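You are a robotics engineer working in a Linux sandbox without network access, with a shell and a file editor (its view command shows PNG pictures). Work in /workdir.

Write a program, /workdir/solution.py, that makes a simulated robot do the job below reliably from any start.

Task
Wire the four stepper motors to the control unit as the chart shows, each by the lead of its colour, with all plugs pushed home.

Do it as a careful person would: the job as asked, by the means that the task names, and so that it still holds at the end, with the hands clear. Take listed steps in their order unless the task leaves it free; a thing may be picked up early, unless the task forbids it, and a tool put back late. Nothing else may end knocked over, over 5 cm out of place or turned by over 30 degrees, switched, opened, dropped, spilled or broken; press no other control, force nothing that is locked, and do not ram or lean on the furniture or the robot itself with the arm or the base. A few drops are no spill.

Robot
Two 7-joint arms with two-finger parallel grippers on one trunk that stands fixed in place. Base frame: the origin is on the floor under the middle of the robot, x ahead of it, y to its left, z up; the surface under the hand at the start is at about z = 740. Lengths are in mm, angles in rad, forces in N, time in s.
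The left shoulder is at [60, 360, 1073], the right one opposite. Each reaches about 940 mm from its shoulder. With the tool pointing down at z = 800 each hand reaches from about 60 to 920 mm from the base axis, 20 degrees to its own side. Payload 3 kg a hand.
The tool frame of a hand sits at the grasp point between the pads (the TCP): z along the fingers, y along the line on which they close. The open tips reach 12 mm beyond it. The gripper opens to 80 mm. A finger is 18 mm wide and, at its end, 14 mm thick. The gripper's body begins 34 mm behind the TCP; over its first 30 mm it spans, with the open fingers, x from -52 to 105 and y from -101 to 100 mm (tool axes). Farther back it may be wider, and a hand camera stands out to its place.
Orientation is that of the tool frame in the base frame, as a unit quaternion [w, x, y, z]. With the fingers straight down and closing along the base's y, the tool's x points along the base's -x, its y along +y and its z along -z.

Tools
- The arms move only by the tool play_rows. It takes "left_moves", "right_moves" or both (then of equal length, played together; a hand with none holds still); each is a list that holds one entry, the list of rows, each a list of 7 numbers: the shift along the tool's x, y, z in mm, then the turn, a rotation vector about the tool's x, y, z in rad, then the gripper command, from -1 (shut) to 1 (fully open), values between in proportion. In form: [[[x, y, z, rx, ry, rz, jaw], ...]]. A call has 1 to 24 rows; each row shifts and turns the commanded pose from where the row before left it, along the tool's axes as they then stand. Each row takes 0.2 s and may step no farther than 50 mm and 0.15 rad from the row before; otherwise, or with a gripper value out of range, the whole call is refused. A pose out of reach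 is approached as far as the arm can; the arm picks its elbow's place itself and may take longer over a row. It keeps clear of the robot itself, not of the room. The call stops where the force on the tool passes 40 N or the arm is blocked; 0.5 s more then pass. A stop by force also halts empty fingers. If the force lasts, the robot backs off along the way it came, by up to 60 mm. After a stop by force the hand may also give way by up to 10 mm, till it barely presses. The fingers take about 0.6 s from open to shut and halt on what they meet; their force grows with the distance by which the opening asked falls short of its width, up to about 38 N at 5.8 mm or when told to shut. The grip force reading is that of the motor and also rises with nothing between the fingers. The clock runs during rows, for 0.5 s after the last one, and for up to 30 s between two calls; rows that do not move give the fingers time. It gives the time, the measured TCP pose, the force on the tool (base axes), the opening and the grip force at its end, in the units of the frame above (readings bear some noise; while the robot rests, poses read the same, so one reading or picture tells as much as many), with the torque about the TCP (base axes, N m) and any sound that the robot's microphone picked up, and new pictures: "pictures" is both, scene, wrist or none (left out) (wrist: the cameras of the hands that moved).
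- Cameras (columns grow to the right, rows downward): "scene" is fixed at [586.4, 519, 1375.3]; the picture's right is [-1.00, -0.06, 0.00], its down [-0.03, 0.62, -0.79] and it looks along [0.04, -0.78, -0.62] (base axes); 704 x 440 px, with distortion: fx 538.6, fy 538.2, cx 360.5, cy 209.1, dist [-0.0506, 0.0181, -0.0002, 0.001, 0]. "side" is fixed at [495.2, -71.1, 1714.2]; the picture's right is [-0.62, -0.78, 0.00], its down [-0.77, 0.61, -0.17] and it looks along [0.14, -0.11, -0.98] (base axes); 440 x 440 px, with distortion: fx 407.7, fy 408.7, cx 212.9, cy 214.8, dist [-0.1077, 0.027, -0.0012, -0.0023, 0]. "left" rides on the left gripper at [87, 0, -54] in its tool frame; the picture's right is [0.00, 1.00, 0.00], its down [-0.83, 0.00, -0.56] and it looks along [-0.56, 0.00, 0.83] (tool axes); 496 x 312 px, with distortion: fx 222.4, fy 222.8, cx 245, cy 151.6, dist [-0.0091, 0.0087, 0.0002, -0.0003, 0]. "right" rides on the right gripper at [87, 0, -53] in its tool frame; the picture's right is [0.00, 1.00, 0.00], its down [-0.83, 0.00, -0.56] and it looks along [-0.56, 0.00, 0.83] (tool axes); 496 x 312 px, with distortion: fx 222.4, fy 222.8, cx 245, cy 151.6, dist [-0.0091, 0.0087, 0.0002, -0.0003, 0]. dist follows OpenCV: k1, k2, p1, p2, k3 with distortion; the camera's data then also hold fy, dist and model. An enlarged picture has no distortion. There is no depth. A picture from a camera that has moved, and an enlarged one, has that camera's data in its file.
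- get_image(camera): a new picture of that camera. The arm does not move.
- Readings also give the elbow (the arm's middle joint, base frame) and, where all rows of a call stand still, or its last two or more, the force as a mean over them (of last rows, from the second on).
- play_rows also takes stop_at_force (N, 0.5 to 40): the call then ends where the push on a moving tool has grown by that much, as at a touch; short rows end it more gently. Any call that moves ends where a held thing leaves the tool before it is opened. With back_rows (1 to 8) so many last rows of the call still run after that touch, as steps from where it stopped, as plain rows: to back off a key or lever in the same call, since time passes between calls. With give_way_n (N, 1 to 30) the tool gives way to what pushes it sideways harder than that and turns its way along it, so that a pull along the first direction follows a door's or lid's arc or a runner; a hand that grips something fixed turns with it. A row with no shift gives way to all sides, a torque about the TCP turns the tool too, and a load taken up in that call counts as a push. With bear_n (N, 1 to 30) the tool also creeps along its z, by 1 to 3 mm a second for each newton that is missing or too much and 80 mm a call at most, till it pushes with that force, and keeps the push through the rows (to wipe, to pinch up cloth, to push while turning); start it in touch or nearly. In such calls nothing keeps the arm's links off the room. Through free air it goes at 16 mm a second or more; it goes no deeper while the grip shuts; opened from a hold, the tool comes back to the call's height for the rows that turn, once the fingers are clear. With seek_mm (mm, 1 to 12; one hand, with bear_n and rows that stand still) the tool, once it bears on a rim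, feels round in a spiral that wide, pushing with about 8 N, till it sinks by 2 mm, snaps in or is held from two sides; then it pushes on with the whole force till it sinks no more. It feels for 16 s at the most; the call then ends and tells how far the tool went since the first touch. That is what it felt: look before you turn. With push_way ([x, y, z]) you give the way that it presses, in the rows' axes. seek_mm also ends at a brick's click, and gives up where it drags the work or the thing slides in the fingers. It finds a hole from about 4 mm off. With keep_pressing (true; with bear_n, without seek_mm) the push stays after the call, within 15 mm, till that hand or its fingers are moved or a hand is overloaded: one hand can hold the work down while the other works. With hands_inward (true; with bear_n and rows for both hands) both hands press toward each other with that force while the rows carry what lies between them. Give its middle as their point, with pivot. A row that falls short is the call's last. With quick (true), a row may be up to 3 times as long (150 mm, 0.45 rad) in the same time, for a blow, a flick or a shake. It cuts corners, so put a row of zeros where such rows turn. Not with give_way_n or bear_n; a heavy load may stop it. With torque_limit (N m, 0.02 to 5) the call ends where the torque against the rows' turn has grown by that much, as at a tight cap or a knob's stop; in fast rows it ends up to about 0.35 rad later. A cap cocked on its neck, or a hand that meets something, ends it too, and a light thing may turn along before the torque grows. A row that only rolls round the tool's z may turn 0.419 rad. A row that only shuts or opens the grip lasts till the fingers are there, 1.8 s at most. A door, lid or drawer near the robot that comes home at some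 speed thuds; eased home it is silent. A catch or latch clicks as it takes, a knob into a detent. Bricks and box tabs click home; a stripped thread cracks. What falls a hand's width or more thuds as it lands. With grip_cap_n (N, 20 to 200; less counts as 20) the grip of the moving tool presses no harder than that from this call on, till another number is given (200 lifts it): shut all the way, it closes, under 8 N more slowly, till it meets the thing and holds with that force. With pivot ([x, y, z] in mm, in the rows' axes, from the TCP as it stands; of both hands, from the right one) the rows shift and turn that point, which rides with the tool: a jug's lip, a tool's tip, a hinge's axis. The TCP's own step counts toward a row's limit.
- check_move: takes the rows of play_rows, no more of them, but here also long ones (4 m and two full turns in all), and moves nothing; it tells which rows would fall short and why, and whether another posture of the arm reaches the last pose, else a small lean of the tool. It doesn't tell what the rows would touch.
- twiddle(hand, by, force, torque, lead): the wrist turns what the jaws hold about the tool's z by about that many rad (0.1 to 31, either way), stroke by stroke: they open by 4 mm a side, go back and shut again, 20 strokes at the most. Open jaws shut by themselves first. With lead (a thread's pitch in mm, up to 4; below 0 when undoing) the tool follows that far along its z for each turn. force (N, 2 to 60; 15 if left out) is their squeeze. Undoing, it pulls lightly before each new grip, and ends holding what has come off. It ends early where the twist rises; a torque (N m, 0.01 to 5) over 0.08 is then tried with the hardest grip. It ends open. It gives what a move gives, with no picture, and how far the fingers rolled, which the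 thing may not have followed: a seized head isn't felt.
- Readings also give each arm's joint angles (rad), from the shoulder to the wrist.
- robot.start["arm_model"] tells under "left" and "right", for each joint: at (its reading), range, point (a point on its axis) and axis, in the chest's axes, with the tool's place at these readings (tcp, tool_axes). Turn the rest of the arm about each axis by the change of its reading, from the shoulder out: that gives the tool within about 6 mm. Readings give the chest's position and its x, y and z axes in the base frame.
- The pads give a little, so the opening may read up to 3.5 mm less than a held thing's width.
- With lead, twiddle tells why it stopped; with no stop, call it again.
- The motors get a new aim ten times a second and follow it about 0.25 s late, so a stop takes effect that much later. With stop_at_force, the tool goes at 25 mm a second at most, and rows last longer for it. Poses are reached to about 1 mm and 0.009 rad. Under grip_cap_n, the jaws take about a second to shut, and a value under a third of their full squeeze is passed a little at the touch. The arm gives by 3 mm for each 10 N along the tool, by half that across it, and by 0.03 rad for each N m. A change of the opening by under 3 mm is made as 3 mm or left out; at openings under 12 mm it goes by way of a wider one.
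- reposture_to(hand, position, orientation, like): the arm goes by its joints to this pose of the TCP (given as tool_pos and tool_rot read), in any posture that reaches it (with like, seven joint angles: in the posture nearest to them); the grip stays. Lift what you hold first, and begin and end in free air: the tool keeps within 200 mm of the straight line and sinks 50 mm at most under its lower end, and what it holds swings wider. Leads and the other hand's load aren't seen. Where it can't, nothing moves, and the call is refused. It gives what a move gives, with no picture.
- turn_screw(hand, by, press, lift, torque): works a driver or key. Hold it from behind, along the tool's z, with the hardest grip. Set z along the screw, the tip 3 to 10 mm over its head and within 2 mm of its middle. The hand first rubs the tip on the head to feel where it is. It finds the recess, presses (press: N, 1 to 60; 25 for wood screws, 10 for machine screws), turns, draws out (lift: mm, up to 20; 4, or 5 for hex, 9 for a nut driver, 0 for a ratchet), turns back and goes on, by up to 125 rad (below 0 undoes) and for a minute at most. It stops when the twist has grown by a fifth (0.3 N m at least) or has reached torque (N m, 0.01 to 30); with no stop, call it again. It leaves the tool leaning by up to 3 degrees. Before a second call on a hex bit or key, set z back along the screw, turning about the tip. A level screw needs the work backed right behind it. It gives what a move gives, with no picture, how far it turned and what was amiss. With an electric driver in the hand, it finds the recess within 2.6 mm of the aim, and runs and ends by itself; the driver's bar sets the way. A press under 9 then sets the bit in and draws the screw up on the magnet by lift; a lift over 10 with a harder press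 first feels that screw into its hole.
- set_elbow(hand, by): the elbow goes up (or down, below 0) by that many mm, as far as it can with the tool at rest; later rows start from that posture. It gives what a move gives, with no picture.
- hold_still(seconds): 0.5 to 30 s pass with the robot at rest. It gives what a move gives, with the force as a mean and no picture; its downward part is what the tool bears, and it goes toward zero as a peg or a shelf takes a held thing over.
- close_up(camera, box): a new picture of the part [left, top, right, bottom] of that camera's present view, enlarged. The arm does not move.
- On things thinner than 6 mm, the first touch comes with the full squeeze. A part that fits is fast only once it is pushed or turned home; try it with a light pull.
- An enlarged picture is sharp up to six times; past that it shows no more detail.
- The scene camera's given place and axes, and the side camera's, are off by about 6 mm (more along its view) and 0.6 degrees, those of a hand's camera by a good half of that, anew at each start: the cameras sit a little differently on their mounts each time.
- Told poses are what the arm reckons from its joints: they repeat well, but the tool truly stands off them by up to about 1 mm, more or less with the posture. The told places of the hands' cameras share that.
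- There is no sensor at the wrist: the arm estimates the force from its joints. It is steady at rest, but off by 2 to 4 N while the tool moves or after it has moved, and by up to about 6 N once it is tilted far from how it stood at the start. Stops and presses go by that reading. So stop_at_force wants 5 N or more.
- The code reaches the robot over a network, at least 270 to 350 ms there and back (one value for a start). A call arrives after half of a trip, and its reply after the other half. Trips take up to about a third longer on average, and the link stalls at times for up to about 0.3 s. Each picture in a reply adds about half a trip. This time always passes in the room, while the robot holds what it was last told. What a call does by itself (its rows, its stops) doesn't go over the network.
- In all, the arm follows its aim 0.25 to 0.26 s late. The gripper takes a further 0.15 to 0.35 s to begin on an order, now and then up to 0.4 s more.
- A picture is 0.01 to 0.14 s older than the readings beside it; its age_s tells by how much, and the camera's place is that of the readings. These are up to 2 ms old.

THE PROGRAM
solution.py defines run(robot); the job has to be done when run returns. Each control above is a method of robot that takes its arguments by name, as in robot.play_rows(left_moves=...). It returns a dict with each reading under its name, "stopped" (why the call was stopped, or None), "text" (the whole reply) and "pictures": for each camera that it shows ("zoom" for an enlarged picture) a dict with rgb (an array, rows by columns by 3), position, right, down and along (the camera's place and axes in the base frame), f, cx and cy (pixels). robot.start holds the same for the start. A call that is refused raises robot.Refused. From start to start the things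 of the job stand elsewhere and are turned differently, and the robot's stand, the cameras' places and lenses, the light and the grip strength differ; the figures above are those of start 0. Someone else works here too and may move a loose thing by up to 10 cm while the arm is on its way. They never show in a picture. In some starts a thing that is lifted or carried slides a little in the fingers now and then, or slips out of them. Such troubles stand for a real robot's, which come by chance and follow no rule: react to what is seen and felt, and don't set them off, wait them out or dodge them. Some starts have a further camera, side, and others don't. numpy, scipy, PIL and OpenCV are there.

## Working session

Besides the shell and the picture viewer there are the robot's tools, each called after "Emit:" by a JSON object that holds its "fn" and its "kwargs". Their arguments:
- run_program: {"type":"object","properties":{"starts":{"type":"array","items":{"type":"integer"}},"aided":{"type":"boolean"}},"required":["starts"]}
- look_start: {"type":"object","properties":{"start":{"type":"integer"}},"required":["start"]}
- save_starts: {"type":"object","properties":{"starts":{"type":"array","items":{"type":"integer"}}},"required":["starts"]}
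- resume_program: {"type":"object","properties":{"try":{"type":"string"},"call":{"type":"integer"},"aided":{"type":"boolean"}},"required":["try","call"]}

Start 0 reads:
t: 0.0
left_tool_pos: [499.7, 118.5, 1069.4]
left_tool_rot: [0.0, 0.0, 1.0, 0.0]
left_contact_force: [0.0, 0.0, 0.0]
left_wrist_torque: [0.0, 0.0, 0.0]
left_grip_width: 80.1
left_grasp_force: 0.0
left_joint angles: [0.4, -0.133, 0.099, 2.227, 0.016, 1.047, 0.49]
left_elbow: [93.3, 337.0, 1397.0]
right_tool_pos: [566.6, -399.4, 1036.1]
right_tool_rot: [0.0, 0.0, 1.0, 0.0]
right_contact_force: [0.0, 0.0, 0.0]
right_wrist_torque: [0.0, 0.0, 0.0]
right_grip_width: 80.1
right_grasp_force: 0.0
right_joint angles: [-0.096, -0.079, 0.017, 2.257, 0.002, 0.963, -0.079]
right_elbow: [116.9, -363.9, 1394.0]
chest position: [-0.0, -0.1, 1073.2]
chest axes: [[1.0, 0.0, 0.0], [0.0, 1.0, 0.0], [0.0, 0.0, 1.0]]
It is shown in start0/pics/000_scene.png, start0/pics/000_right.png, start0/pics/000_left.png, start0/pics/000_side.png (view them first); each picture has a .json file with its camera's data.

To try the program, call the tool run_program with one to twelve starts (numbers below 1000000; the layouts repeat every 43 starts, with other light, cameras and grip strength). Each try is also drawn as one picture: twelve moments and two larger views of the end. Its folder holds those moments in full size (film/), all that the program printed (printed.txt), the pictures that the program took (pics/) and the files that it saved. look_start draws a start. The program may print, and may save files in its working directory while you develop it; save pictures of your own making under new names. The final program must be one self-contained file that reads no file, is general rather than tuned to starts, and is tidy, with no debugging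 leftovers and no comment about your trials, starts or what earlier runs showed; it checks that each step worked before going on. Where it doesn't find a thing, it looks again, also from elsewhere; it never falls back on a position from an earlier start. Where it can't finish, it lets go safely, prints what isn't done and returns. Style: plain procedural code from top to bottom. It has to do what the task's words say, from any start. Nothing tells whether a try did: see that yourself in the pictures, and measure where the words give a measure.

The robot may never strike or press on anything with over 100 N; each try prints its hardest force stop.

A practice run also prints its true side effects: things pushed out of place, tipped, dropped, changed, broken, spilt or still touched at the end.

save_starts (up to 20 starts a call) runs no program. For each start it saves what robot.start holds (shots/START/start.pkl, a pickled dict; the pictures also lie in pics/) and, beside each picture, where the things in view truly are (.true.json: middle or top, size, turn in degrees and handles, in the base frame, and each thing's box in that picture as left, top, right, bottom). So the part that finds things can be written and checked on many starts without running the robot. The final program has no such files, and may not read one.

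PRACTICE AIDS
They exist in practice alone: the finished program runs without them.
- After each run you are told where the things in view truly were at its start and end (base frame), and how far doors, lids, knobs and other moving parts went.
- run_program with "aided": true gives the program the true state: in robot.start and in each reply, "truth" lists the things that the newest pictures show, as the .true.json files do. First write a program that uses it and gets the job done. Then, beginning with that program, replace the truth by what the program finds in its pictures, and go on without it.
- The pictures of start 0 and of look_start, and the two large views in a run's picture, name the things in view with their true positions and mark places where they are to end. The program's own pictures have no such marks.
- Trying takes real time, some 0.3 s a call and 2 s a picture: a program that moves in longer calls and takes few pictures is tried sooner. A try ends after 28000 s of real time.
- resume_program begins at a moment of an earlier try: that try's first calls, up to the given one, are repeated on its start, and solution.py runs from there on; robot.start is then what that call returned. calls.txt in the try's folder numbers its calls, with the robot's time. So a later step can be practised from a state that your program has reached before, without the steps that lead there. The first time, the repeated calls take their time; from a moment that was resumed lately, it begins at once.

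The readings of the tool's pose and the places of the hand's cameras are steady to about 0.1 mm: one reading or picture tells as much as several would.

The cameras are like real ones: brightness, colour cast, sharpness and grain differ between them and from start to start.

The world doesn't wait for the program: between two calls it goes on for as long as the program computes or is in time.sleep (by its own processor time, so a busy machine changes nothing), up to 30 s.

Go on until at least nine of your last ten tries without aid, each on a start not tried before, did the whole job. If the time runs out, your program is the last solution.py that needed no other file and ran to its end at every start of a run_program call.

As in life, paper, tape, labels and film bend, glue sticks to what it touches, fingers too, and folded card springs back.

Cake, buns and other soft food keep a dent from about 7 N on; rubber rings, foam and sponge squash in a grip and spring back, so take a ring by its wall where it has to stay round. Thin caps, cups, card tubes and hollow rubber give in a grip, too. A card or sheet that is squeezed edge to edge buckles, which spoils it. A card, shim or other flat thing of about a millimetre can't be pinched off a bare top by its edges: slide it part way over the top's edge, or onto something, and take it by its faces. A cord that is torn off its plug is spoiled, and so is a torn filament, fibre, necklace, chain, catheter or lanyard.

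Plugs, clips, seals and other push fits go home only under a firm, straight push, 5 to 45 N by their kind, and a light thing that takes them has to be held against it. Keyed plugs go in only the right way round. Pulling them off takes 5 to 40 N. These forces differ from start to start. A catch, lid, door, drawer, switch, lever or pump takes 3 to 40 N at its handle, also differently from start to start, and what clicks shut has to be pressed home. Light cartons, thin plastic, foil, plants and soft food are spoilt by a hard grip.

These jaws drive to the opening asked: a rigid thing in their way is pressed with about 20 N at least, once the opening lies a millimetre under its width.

```bash
cd /workdir; ls -laR . | head -50; cat start0/pics/*.json; nproc; free -g; python3 -c "import cv2, scipy, numpy; print(cv2.__version__, scipy.__version__, numpy.__version__)"
```

```text
.:
total 16
drwxr-xr-x  4 agent agent 4096 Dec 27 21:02 .
drwxr-xr-x 22 root  root  4096 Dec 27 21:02 ..
drwxr-xr-x  2 agent agent 4096 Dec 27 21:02 pics
drwxr-xr-x  3 agent agent 4096 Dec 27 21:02 start0

./pics:
total 8
drwxr-xr-x 2 agent agent 4096 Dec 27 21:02 .
drwxr-xr-x 4 agent agent 4096 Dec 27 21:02 ..

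./start0:
total 12
drwxr-xr-x 3 agent agent 4096 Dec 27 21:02 .
drwxr-xr-x 4 agent agent 4096 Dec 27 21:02 ..
drwxr-xr-x 2 agent agent 4096 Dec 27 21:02 pics

./start0/pics:
total 1236
drwxr-xr-x 2 agent agent   4096 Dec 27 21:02 .
drwxr-xr-x 3 agent agent   4096 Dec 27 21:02 ..
-rw-r--r-- 1 agent agent    270 Jan  1  1970 000_left.json
-rw-r--r-- 1 agent agent 249028 Jan  1  1970 000_left.png
-rw-r--r-- 1 agent agent    274 Jan  1  1970 000_right.json
-rw-r--r-- 1 agent agent 239783 Jan  1  1970 000_right.png
-rw-r--r-- 1 agent agent    275 Jan  1  1970 000_scene.json
-rw-r--r-- 1 agent agent 439995 Jan  1  1970 000_scene.png
-rw-r--r-- 1 agent agent    275 Jan  1  1970 000_side.json
-rw-r--r-- 1 agent agent 304421 Jan  1  1970 000_side.png
{"position": [412.4, 118.3, 1123.6], "right": [-0.001, 1.0, 0.0029], "down": [0.8265, -0.0008, 0.563], "along": [0.563, 0.0029, -0.8265], "f": 222.4, "cx": 245.0, "cy": 151.6, "fy": 222.8, "dist": [-0.0091, 0.0087, 0.0002, -0.0003, 0], "model": "radial", "age_s": 0.034}{"position": [479.4, -399.8, 1089.9], "right": [-0.0009, 1.0, 0.0022], "down": [0.8263, -0.0005, 0.5633], "along": [0.5633, 0.0024, -0.8263], "f": 222.4, "cx": 245.0, "cy": 151.6, "fy": 222.8, "dist": [-0.0091, 0.0087, 0.0002, -0.0003, 0], "model": "radial", "age_s": 0.034}{"position": [586.4, 519.0, 1375.3], "right": [-0.9984, -0.0563, 0.0], "down": [-0.0348, 0.6174, -0.7859], "along": [0.0443, -0.7847, -0.6183], "f": 538.6, "cx": 360.5, "cy": 209.1, "fy": 538.2, "dist": [-0.0506, 0.0181, -0.0002, 0.001, 0], "model": "radial", "age_s": 0.102}{"position": [495.2, -71.1, 1714.2], "right": [-0.6216, -0.7833, 0.0], "down": [-0.7714, 0.6122, -0.1737], "along": [0.1361, -0.108, -0.9848], "f": 407.7, "cx": 212.9, "cy": 214.8, "fy": 408.7, "dist": [-0.1077, 0.027, -0.0012, -0.0023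, 0], "model": "radial", "age_s": 0.118}2
               total        used        free      shared  buff/cache   available
Mem:               3           0           3           0           0           3
Swap:              0           0           0
4.12.0 1.16.1 2.3.5
```

View /workdir/start0/pics/000_scene.png

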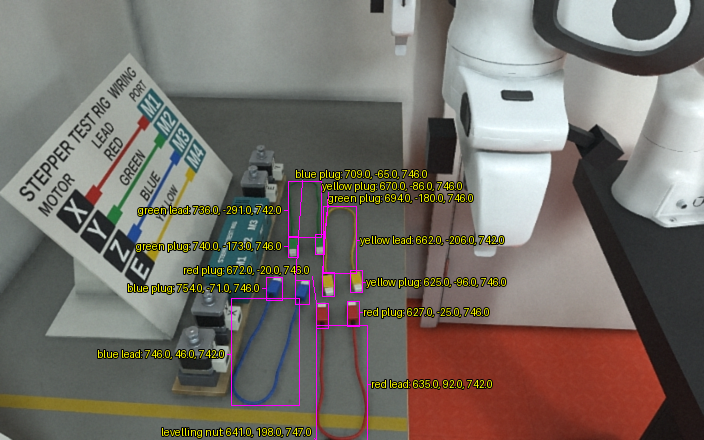

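View /workdir/start0/pics/000_right.png

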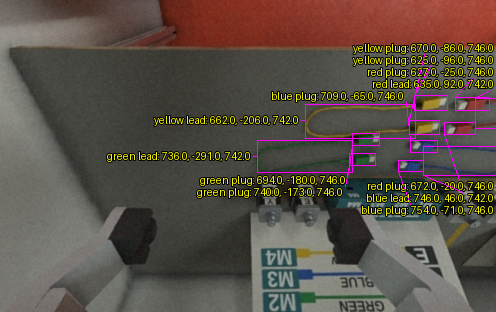

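View /workdir/start0/pics/000_left.png

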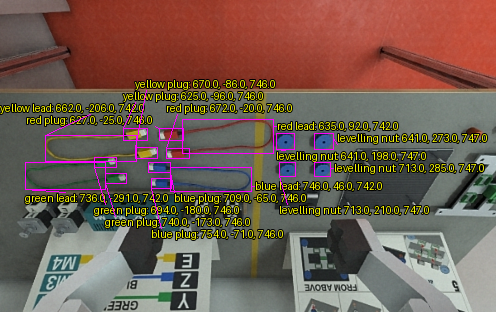

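View /workdir/start0/pics/000_side.png

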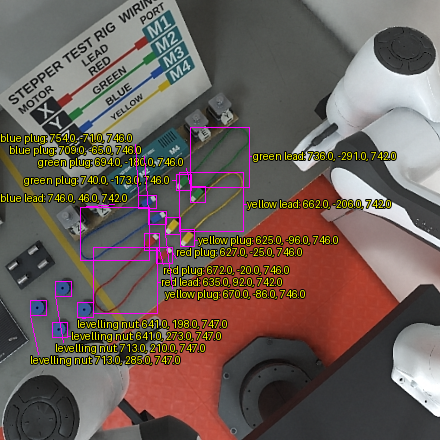

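Emit:
{"fn": "save_starts", "kwargs": {"starts": [0,1,2,3,4,5,6,7,8,9,10,11,12,13,14,15,16,17,18,19]}}

```text
shots/0: start.pkl, pics/000_scene.true.json, pics/000_right.true.json, pics/000_left.true.json, pics/000_side.true.json
shots/1: start.pkl, pics/000_scene.true.json, pics/000_right.true.json, pics/000_left.true.json, pics/000_side.true.json
shots/2: start.pkl, pics/000_scene.true.json, pics/000_right.true.json, pics/000_left.true.json, pics/000_side.true.json
shots/3: start.pkl, pics/000_scene.true.json, pics/000_right.true.json, pics/000_left.true.json, pics/000_side.true.json
shots/4: start.pkl, pics/000_scene.true.json, pics/000_right.true.json, pics/000_left.true.json, pics/000_side.true.json
shots/5: start.pkl, pics/000_scene.true.json, pics/000_right.true.json, pics/000_left.true.json, pics/000_side.true.json
shots/6: start.pkl, pics/000_scene.true.json, pics/000_right.true.json, pics/000_left.true.json, pics/000_side.true.json
shots/7: start.pkl, pics/000_scene.true.json, pics/000_right.true.json, pics/000_left.true.json, pics/000_side.true.json
shots/8: start.pkl, pics/000_scene.true.json, pics/000_right.true.json, pics/000_left.true.json, pics/000_side.true.json
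shots/9: start.pkl, pics/000_scene.true.json, pics/000_right.true.json, pics/000_left.true.json, pics/000_side.true.json
shots/10: start.pkl, pics/000_scene.true.json, pics/000_right.true.json, pics/000_left.true.json, pics/000_side.true.json
shots/11: start.pkl, pics/000_scene.true.json, pics/000_right.true.json, pics/000_left.true.json, pics/000_side.true.json
shots/12: start.pkl, pics/000_scene.true.json, pics/000_right.true.json, pics/000_left.true.json, pics/000_side.true.json
shots/13: start.pkl, pics/000_scene.true.json, pics/000_right.true.json, pics/000_left.true.json, pics/000_side.true.json
shots/14: start.pkl, pics/000_scene.true.json, pics/000_right.true.json, pics/000_left.true.json, pics/000_side.true.json
shots/15: start.pkl, pics/000_scene.true.json, pics/000_right.true.json, pics/000_left.true.json, pics/000_side.true.json
shots/16: start.pkl, pics/000_scene.true.json, pics/000_right.true.json, pics/000_left.true.json, pics/000_side.true.json
shots/17: start.pkl, pics/000_scene.true.json, pics/000_right.true.json, pics/000_left.true.json, pics/000_side.true.json
shots/18: start.pkl, pics/000_scene.true.json, pics/000_right.true.json, pics/000_left.true.json, pics/000_side.true.json
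shots/19: start.pkl, pics/000_scene.true.json, pics/000_right.true.json, pics/000_left.true.json, pics/000_side.true.json
```

```bash
cd /workdir; ls shots/0 shots/0/pics; cat shots/0/pics/000_scene.true.json; echo; cat shots/0/pics/000_side.true.json | head -c 1500; python3 -c "
import pickle
d=pickle.load(open('shots/0/start.pkl','rb'))
for k,v in d.items():
    if k=='pictures':
        for c,p in v.items(): print(c,{a:(b.shape if a=='rgb' else b) for a,b in p.items()})
    else: print(k,repr(v))
"
```

```text
shots/0:
pics
start.pkl

shots/0/pics:
000_left.json
000_left.png
000_left.true.json
000_right.json
000_right.png
000_right.true.json
000_scene.json
000_scene.png
000_scene.true.json
000_side.json
000_side.png
000_side.true.json
{"time_s": 0.0, "things": [{"name": "red lead", "centre": [635.0, 92.0, 742.0], "corners": [[653.0, 163.0, 742.0], [606.0, 164.0, 742.0], [624.0, -4.0, 746.0], [670.0, 2.0, 746.0]], "top_z": 746.0, "box": [316, 325, 367, 440]}, {"name": "red plug", "centre": [627.0, -25.0, 746.0], "size": [16.0, 13.0, 45.0], "yaw": -173.0, "tilt": 90, "foot_top_z": [740.0, 753.0], "box": [347, 301, 359, 326]}, {"name": "red plug", "centre": [672.0, -20.0, 746.0], "size": [16.0, 13.0, 45.0], "yaw": -173.0, "tilt": 90, "foot_top_z": [740.0, 753.0], "box": [316, 303, 328, 328]}, {"name": "green lead", "centre": [736.0, -291.0, 742.0], "corners": [[743.0, -194.0, 746.0], [698.0, -201.0, 746.0], [728.0, -369.0, 742.0], [770.0, -362.0, 742.0]], "top_z": 746.0, "box": [288, 181, 321, 237]}, {"name": "green plug", "centre": [694.0, -180.0, 746.0], "size": [16.0, 13.0, 45.0], "yaw": 10.0, "tilt": 90, "foot_top_z": [740.0, 753.0], "box": [315, 234, 324, 254]}, {"name": "green plug", "centre": [740.0, -173.0, 746.0], "size": [16.0, 13.0, 45.0], "yaw": 9.0, "tilt":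 90, "foot_top_z": [740.0, 753.0], "box": [288, 236, 298, 257]}, {"name": "blue lead", "centre": [746.0, 46.0, 742.0], "corners": [[735.0, 125.0, 742.0], [711.0, -44.0, 746.0], [757.0, -50.0, 746.0], [774.0, 117.0, 742.0]], "top_z": 746.0, "box": [231, 298, 299, 405]}, {"name": "blue plug", "centre": [709.0, -65.0, 746.0], "size": [16.0, 13.0, 45.0], "yaw": 173.0, "tilt": 90, "foot_top_z": [740.0, 753.0], "box": [295, 280, 309, 304]}, {"name": "blue plug", "centre": [754.0, -71.0, 746.0], "size": [16.0, 13.0, 45.0], "yaw": 173.0, "tilt": 90, "foot_top_z": [740.0, 753.0], "box": [266, 277, 282, 300]}, {"name": "yellow lead", "centre": [662.0, -206.0, 742.0], "corners": [[675.0, -107.0, 746.0], [630.0, -117.0, 746.0], [649.0, -284.0, 742.0], [682.0, -284.0, 742.0]], "top_z": 746.0, "box": [323, 206, 356, 273]}, {"name": "yellow plug", "centre": [625.0, -96.0, 746.0], "size": [16.0, 13.0, 45.0], "yaw": 13.0, "tilt": 90, "foot_top_z": [740.0, 753.0], "box": [350, 270, 362, 292]}, {"name": "yellow plug", "centre": [670.0, -86.0, 746.0], "size": [16.0, 13.0, 45.0], "yaw": 13.0, "tilt": 90, "foot_top_z": [740.0, 753.0], "box": [322, 272, 334, 296]}, {"name": "levelling nut", "centre": [641.0, 198.0, 747.0], "size": [34.0, 34.0, 14.0], "yaw": 0.0, "tilt": 0, "foot_top_z": [740.0, 754.0], "box": [318, 440, 340, 446]}, {"name": "levelling nut", "centre": [641.0, 273.0, 747.0], "size": [34.0, 34.0, 14.0], "yaw": 0.0, "tilt": 0, "foot_top_z": [740.0, 754.0]}, {"name": "levelling nut", "centre": [713.0, 210.0, 747.0], "size": [34.0, 34.0, 14.0], "yaw": 0.0, "tilt": 0, "foot_top_z": [740.0, 754.0]}, {"name": "levelling nut", "centre": [713.0, 285.0, 747.0], "size": [34.0, 34.0, 14.0], "yaw": 0.0, "tilt": 0, "foot_top_z": [740.0, 754.0]}]}
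{"time_s": 0.0, "things": [{"name": "red lead", "centre": [635.0, 92.0, 742.0], "corners": [[653.0, 163.0, 742.0], [606.0, 164.0, 742.0], [624.0, -4.0, 746.0], [670.0, 2.0, 746.0]], "top_z": 746.0, "box": [93, 247, 157, 313]}, {"name": "red plug", "centre": [627.0, -25.0, 746.0], "size": [16.0, 13.0, 45.0], "yaw": -173.0, "tilt": 90, "foot_top_z": [740.0, 753.0], "box": [156, 247, 172, 263]}, {"name": "red plug", "centre": [672.0, -20.0, 746.0], "size": [16.0, 13.0, 45.0], "yaw": -173.0, "tilt": 90, "foot_top_z": [740.0, 753.0], "box": [144, 233, 159, 250]}, {"name": "green lead", "centre": [736.0, -291.0, 742.0], "corners": [[743.0, -194.0, 746.0], [698.0, -201.0, 746.0], [728.0, -369.0, 742.0], [770.0, -362.0, 742.0]], "top_z": 746.0, "box": [190, 127, 249, 187]}, {"name": "green plug", "centre": [694.0, -180.0, 746.0], "size": [16.0, 13.0, 45.0], "yaw": 10.0, "tilt": 90, "foot_top_z": [740.0, 753.0], "box": [190, 186, 205, 202]}, {"name": "green plug", "centre": [740.0, -173.0, 746.0], "size": [16.0, 13.0, 45.0], "yaw": 9.0, "tilt": 90, "foot_top_z": [740.0, 753.0], "box": [176, 174, 191, 190]}, {"name": "blue lead", "centre": [746.0, 46.0, 742.0], "corners": [[735.0, 125.0, 742.0], [711.0, -44.0, 746.0], [757.0, -50.0, 746.0], [774.0, 117.0, 742.0]], "top_z": 746.0, "box": [80, 207, 149, 260]}, {"name": "blue plug", "centre": [709.0, -65.0, 746.0], "size": [16.0, 13.0, 45.0], "yaw": 173.0, "tilt": 90, "foot_top_z": [740.0, 753.0], "box": [148, 211, 166, 224]}, {"name": "bstopped None
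text 't: 0.0\nleft_tool_pos: [499.7, 118.5, 1069.4]\nleft_tool_rot: [0.0, 0.0, 1.0, 0.0]\nleft_contact_force: [0.0, 0.0, 0.0]\nleft_wrist_torque: [0.0, 0.0, 0.0]\nleft_grip_width: 80.1\nleft_grasp_force: 0.0\nleft_joint angles: [0.4, -0.133, 0.099, 2.227, 0.016, 1.047, 0.49]\nleft_elbow: [93.3, 337.0, 1397.0]\nright_tool_pos: [566.6, -399.4, 1036.1]\nright_tool_rot: [0.0, 0.0, 1.0, 0.0]\nright_contact_force: [0.0, 0.0, 0.0]\nright_wrist_torque: [0.0, 0.0, 0.0]\nright_grip_width: 80.1\nright_grasp_force: 0.0\nright_joint angles: [-0.096, -0.079, 0.017, 2.257, 0.002, 0.963, -0.079]\nright_elbow: [116.9, -363.9, 1394.0]\nchest position: [-0.0, -0.1, 1073.2]\nchest axes: [[1.0, 0.0, 0.0], [0.0, 1.0, 0.0], [0.0, 0.0, 1.0]]'
t 0.0
left_tool_pos [499.7, 118.5, 1069.4]
left_tool_rot [0.0, 0.0, 1.0, 0.0]
left_contact_force [0.0, 0.0, 0.0]
left_wrist_torque [0.0, 0.0, 0.0]
left_grip_width 80.1
left_grasp_force 0.0
left_joint angles [0.4, -0.133, 0.099, 2.227, 0.016, 1.047, 0.49]
left_elbow [93.3, 337.0, 1397.0]
right_tool_pos [566.6, -399.4, 1036.1]
right_tool_rot [0.0, 0.0, 1.0, 0.0]
right_contact_force [0.0, 0.0, 0.0]
right_wrist_torque [0.0, 0.0, 0.0]
right_grip_width 80.1
right_grasp_force 0.0
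right_joint angles [-0.096, -0.079, 0.017, 2.257, 0.002, 0.963, -0.079]
right_elbow [116.9, -363.9, 1394.0]
chest position [-0.0, -0.1, 1073.2]
chest axes [[1.0, 0.0, 0.0], [0.0, 1.0, 0.0], [0.0, 0.0, 1.0]]
scene {'position': array([ 586.4,  519. , 1375.3]), 'right': array([-0.9984, -0.0563,  0.    ]), 'down': array([-0.0348,  0.6174, -0.7859]), 'along': array([ 0.0443, -0.7847, -0.6183]), 'f': 538.6, 'cx': 360.5, 'cy': 209.1, 'fy': 538.2, 'dist': array([-0.0506,  0.0181, -0.0002,  0.001 ,  0.    ]), 'model': 'radial', 'age_s': 0.102, 'rgb': (440, 704, 3)}
right {'position': array([ 479.4, -399.8, 1089.9]), 'right': array([-9.0e-04,  1.0e+00,  2.2e-03]), 'down': array([ 8.263e-01, -5.000e-04,  5.633e-01]), 'along': array([ 0.5633,  0.0024, -0.8263]), 'f': 222.4, 'cx': 245.0, 'cy': 151.6, 'fy': 222.8, 'dist': array([-0.0091,  0.0087,  0.0002, -0.0003,  0.    ]), 'model': 'radial', 'age_s': 0.034, 'rgb': (312, 496, 3)}
left {'position': array([ 412.4,  118.3, 1123.6]), 'right': array([-0.001 ,  1.    ,  0.0029]), 'down': array([ 8.265e-01, -8.000e-04,  5.630e-01]), 'along': array([ 0.563 ,  0.0029, -0.8265]), 'f': 222.4, 'cx': 245.0, 'cy': 151.6, 'fy': 222.8, 'dist': array([-0.0091,  0.0087,  0.0002, -0.0003,  0.    ]), 'model': 'radial', 'age_s': 0.034, 'rgb': (312, 496, 3)}
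side {'position': array([ 495.2,  -71.1, 1714.2]), 'right': array([-0.6216, -0.7833,  0.    ]), 'down': array([-0.7714,  0.6122, -0.1737]), 'along': array([ 0.1361, -0.108 , -0.9848]), 'f': 407.7, 'cx': 212.9, 'cy': 214.8, 'fy': 408.7, 'dist': array([-0.1077,  0.027 , -0.0012, -0.0023,  0.    ]), 'model': 'radial', 'age_s': 0.118, 'rgb': (440, 440, 3)}
arm_model {'left': {'at': [0.39951, -0.13299, 0.09948, 2.22721, 0.01501, 1.0472, 0.49061], 'range': [[-2.86234, 2.86234], [-1.72788, 1.72788], [-2.86234, 2.86234], [0.10472, 3.03687], [-2.86234, 2.86234], [-0.57596, 3.12414], [-3.64774, 2.07694]], 'point': [[60.0, 360.0, 0.0], [60.0, 360.0, 0.0], [21.4, 376.3, 313.2], [93.1, 337.1, 324.1], [422.2, 159.9, 203.4], [422.2, 159.9, 203.4], [499.8, 118.5, 96.4]], 'axis': [[0.0, 0.0, -1.0], [0.389, 0.9212, 0.0], [0.1222, -0.0516, -0.9912], [0.4778, 0.8784, 0.0132], [-0.7637, 0.4079, 0.5003], [0.4712, 0.882, 0.0002], [0.0003, -0.0004, 1.0]], 'slides': [False, False, False, False, False, False, False], 'tcp': [499.8, 118.5, -3.6], 'tool_axes': [[-1.0, 0.0001, 0.0003], [0.0001, 1.0, 0.0004], [-0.0003, 0.0004, -1.0]]}, 'right': {'at': [-0.09547, -0.07819, 0.0178, 2.25654, 0.00157, 0.96307, -0.07871], 'range': [[-2.86234, 2.86234], [-1.72788, 1.72788], [-2.86234, 2.86234], [0.10472, 3.03687], [-2.86234, 2.86234], [-0.57596, 3.12414], [-3.64774, 2.07694]], 'point': [[60.0, -360.0, 0.0], [60.0, -360.0, 0.0], [35.4, -357.6, 315.0], [117.4, -364.0, 321.5], [478.7, -392.4, 170.0], [478.7, -392.4, 170.0], [566.4, -399.3, 63.0]], 'axis': [[0.0, 0.0, 1.0], [0.0954, 0.9954, 0.0], [-0.0778, 0.0075, 0.9969], [0.0778, 0.997, -0.0014], [0.8185, -0.0646, -0.5708], [0.0787, 0.9969, -0.0001], [0.0003, -0.0001, -1.0]], 'slides': [False, False, False, False, False, False, False], 'tcp': [566.5, -399.4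, -37.0], 'tool_axes': [[-1.0, 0.0001, -0.0003], [0.0001, 1.0, -0.0001], [0.0003, -0.0001, -1.0]]}}
```

Emit:
{"fn": "save_starts", "kwargs": {"starts": [20,21,22,23,24,25,26,27,28,29,30,31]}}

```text
shots/20: start.pkl, pics/000_scene.true.json, pics/000_right.true.json, pics/000_left.true.json, pics/000_side.true.json
shots/21: start.pkl, pics/000_scene.true.json, pics/000_right.true.json, pics/000_left.true.json, pics/000_side.true.json
shots/22: start.pkl, pics/000_scene.true.json, pics/000_right.true.json, pics/000_left.true.json, pics/000_side.true.json
shots/23: start.pkl, pics/000_scene.true.json, pics/000_right.true.json, pics/000_left.true.json, pics/000_side.true.json
shots/24: start.pkl, pics/000_scene.true.json, pics/000_right.true.json, pics/000_left.true.json, pics/000_side.true.json
shots/25: start.pkl, pics/000_scene.true.json, pics/000_right.true.json, pics/000_left.true.json, pics/000_side.true.json
shots/26: start.pkl, pics/000_scene.true.json, pics/000_right.true.json, pics/000_left.true.json, pics/000_side.true.json
shots/27: start.pkl, pics/000_scene.true.json, pics/000_right.true.json, pics/000_left.true.json, pics/000_side.true.json
shots/28: start.pkl, pics/000_scene.true.json, pics/000_right.true.json, pics/000_left.true.json, pics/000_side.true.json
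shots/29: start.pkl, pics/000_scene.true.json, pics/000_right.true.json, pics/000_left.true.json, pics/000_side.true.json
shots/30: start.pkl, pics/000_scene.true.json, pics/000_right.true.json, pics/000_left.true.json, pics/000_side.true.json
shots/31: start.pkl, pics/000_scene.true.json, pics/000_right.true.json, pics/000_left.true.json, pics/000_side.true.json
```

```bash
cd /workdir; mkdir -p tmp; cat > mont.py <<'E'
import pickle,numpy as np,cv2,sys
def load(i): return pickle.load(open(f'shots/{i}/start.pkl','rb'))
for b in range(0,32,4):
    ims=[]
    for i in range(b,b+4):
        d=load(i); im=d['pictures']['scene']['rgb'][:,:,::-1].copy()
        cv2.putText(im,str(i)+' '+str(list(d['pictures'])),(5,20),0,0.6,(0,255,255),2)
        ims.append(cv2.resize(im,(880,550),interpolation=cv2.INTER_CUBIC))
        print(i,im.shape,{k:(v['rgb'].shape,v['position'].round(0).tolist()) for k,v in d['pictures'].items() if k in('scene','side')},d['left_tool_pos'],d['right_tool_pos'])
    cv2.imwrite(f'tmp/m{b}.png',np.vstack([np.hstack(ims[:2]),np.hstack(ims[2:])]))
E
python3 mont.py
```

```text
0 (440, 704, 3) {'scene': ((440, 704, 3), [586.0, 519.0, 1375.0]), 'side': ((440, 440, 3), [495.0, -71.0, 1714.0])} [499.7, 118.5, 1069.4] [566.6, -399.4, 1036.1]
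1 (440, 704, 3) {'scene': ((440, 704, 3), [559.0, 627.0, 1353.0]), 'side': ((440, 440, 3), [343.0, 1441.0, 1241.0])} [511.2, 250.0, 1031.8] [544.6, -322.2, 1054.9]
2 (440, 704, 3) {'scene': ((440, 704, 3), [465.0, 599.0, 1379.0]), 'side': ((440, 440, 3), [323.0, 1371.0, 1494.0])} [540.8, 234.9, 1034.7] [534.6, -270.2, 1011.5]
3 (440, 704, 3) {'scene': ((440, 704, 3), [252.0, 730.0, 1156.0]), 'side': ((440, 440, 3), [-102.0, 1364.0, 1344.0])} [567.8, 277.1, 1100.9] [473.7, -247.3, 1073.2]
4 (440, 704, 3) {'scene': ((440, 704, 3), [531.0, 650.0, 1314.0]), 'side': ((440, 440, 3), [-171.0, 1203.0, 1344.0])} [524.4, 163.9, 1092.8] [469.1, -235.5, 1045.6]
5 (440, 704, 3) {'scene': ((440, 704, 3), [188.0, 546.0, 1106.0]), 'side': ((440, 440, 3), [-243.0, 1101.0, 1381.0])} [617.9, 169.0, 1048.6] [443.9, -309.7, 1041.2]
6 (440, 704, 3) {'scene': ((440, 704, 3), [506.0, 499.0, 1525.0]), 'side': ((440, 440, 3), [-40.0, 813.0, 1284.0])} [482.2, 177.7, 1077.0] [593.9, -229.2, 1057.4]
7 (440, 704, 3) {'scene': ((440, 704, 3), [451.0, -198.0, 1728.0]), 'side': ((440, 440, 3), [-67.0, 886.0, 1162.0])} [562.3, 158.4, 1108.1] [609.8, -272.7, 1016.1]
8 (440, 704, 3) {'scene': ((440, 704, 3), [312.0, 639.0, 1255.0]), 'side': ((440, 440, 3), [-5.0, 1256.0, 1540.0])} [617.4, 163.7, 1034.1] [542.9, -306.6, 1091.9]
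9 (440, 704, 3) {'scene': ((440, 704, 3), [324.0, 648.0, 1264.0]), 'side': ((440, 440, 3), [-198.0, 1664.0, 1770.0])} [523.0, 242.3, 1102.0] [641.5, -266.4, 1033.1]
10 (440, 704, 3) {'scene': ((440, 704, 3), [319.0, 512.0, 1385.0]), 'side': ((440, 440, 3), [-370.0, 992.0, 1443.0])} [647.7, 205.0, 1042.2] [585.5, -277.9, 1102.1]
11 (440, 704, 3) {'scene': ((440, 704, 3), [648.0, -244.0, 1751.0]), 'side': ((440, 440, 3), [339.0, 582.0, 1223.0])} [405.8, 61.4, 1111.3] [483.5, -362.1, 1049.1]
12 (440, 704, 3) {'scene': ((440, 704, 3), [560.0, 209.0, 1687.0]), 'side': ((440, 440, 3), [340.0, 1041.0, 1106.0])} [513.9, 214.1, 1109.1] [574.4, -340.4, 1105.7]
13 (440, 704, 3) {'scene': ((440, 704, 3), [946.0, 609.0, 1407.0]), 'side': ((440, 440, 3), [361.0, 750.0, 1059.0])} [545.4, 209.7, 1055.2] [539.9, -215.4, 1033.3]
14 (440, 704, 3) {'scene': ((440, 704, 3), [224.0, 593.0, 1348.0]), 'side': ((440, 440, 3), [29.0, 1335.0, 1536.0])} [618.3, 302.4, 1039.0] [510.6, -277.8, 1079.5]
15 (440, 704, 3) {'scene': ((440, 704, 3), [492.0, -259.0, 1686.0]), 'side': ((440, 440, 3), [223.0, 629.0, 1217.0])} [607.2, 298.3, 1104.2] [535.9, -281.0, 1020.7]
16 (440, 704, 3) {'scene': ((440, 704, 3), [303.0, 561.0, 1394.0]), 'side': ((440, 440, 3), [-221.0, 1254.0, 1178.0])} [606.0, 140.6, 1100.6] [448.6, -311.4, 1085.8]
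17 (440, 704, 3) {'scene': ((440, 704, 3), [549.0, 393.0, 1581.0]), 'side': ((440, 440, 3), [556.0, 708.0, 1076.0])} [539.9, 146.5, 1069.5] [543.4, -311.4, 1066.0]
18 (440, 704, 3) {'scene': ((440, 704, 3), [567.0, 567.0, 1433.0]), 'side': ((440, 440, 3), [123.0, 1378.0, 1206.0])} [542.1, 174.2, 1113.2] [525.7, -297.4, 1052.8]
19 (440, 704, 3) {'scene': ((440, 704, 3), [523.0, 461.0, 1620.0]), 'side': ((440, 440, 3), [5.0, 965.0, 1172.0])} [488.0, 236.1, 1063.9] [517.4, -296.3, 1090.0]
20 (440, 704, 3) {'scene': ((440, 704, 3), [275.0, 647.0, 1100.0]), 'side': ((440, 440, 3), [-90.0, 1278.0, 1277.0])} [648.8, 173.2, 1098.8] [555.2, -297.0, 1056.2]
21 (440, 704, 3) {'scene': ((440, 704, 3), [394.0, 603.0, 1457.0]), 'side': ((440, 440, 3), [-26.0, 1367.0, 1361.0])} [465.6, 219.9, 1089.1] [634.2, -237.0, 1018.3]
22 (440, 704, 3) {'scene': ((440, 704, 3), [395.0, 707.0, 1238.0]), 'side': ((440, 440, 3), [-324.0, 1079.0, 1510.0])} [608.9, 269.8, 1079.1] [576.4, -279.1, 1091.5]
23 (440, 704, 3) {'scene': ((440, 704, 3), [500.0, -99.0, 1710.0]), 'side': ((440, 440, 3), [449.0, 739.0, 1062.0])} [502.7, 229.5, 1010.6] [479.6, -214.0, 1071.9]
24 (440, 704, 3) {'scene': ((440, 704, 3), [886.0, -14.0, 1764.0]), 'side': ((440, 440, 3), [679.0, 825.0, 1105.0])} [615.8, 167.0, 1029.2] [516.9, -225.9, 1082.4]
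25 (440, 704, 3) {'scene': ((440, 704, 3), [374.0, 712.0, 1177.0]), 'side': ((440, 440, 3), [145.0, 1393.0, 1392.0])} [562.2, 220.7, 1087.5] [584.5, -264.7, 1110.2]
26 (440, 704, 3) {'scene': ((440, 704, 3), [532.0, -267.0, 1738.0]), 'side': ((440, 440, 3), [-50.0, 794.0, 1301.0])} [560.2, 117.9, 1092.8] [557.8, -312.6, 1013.1]
27 (440, 704, 3) {'scene': ((440, 704, 3), [508.0, 275.0, 1665.0]), 'side': ((440, 440, 3), [372.0, 710.0, 1121.0])} [518.7, 164.8, 1094.4] [649.7, -255.6, 1028.8]
28 (440, 704, 3) {'scene': ((440, 704, 3), [575.0, 540.0, 1452.0]), 'side': ((440, 440, 3), [57.0, 1230.0, 1544.0])} [592.6, 179.6, 1057.1] [584.3, -327.3, 1087.0]
29 (440, 704, 3) {'scene': ((440, 704, 3), [213.0, 693.0, 1088.0]), 'side': ((440, 440, 3), [468.0, -112.0, 1755.0])} [552.8, 245.4, 1030.9] [452.1, -261.9, 1049.6]
30 (440, 704, 3) {'scene': ((440, 704, 3), [128.0, 604.0, 1060.0]), 'side': ((440, 440, 3), [157.0, 1462.0, 1176.0])} [564.3, 268.9, 1060.1] [575.3, -224.4, 1013.1]
31 (440, 704, 3) {'scene': ((440, 704, 3), [520.0, 760.0, 1106.0]), 'side': ((440, 440, 3), [-429.0, 1675.0, 1368.0])} [620.6, 256.3, 1019.3] [524.9, -298.8, 1031.4]
```

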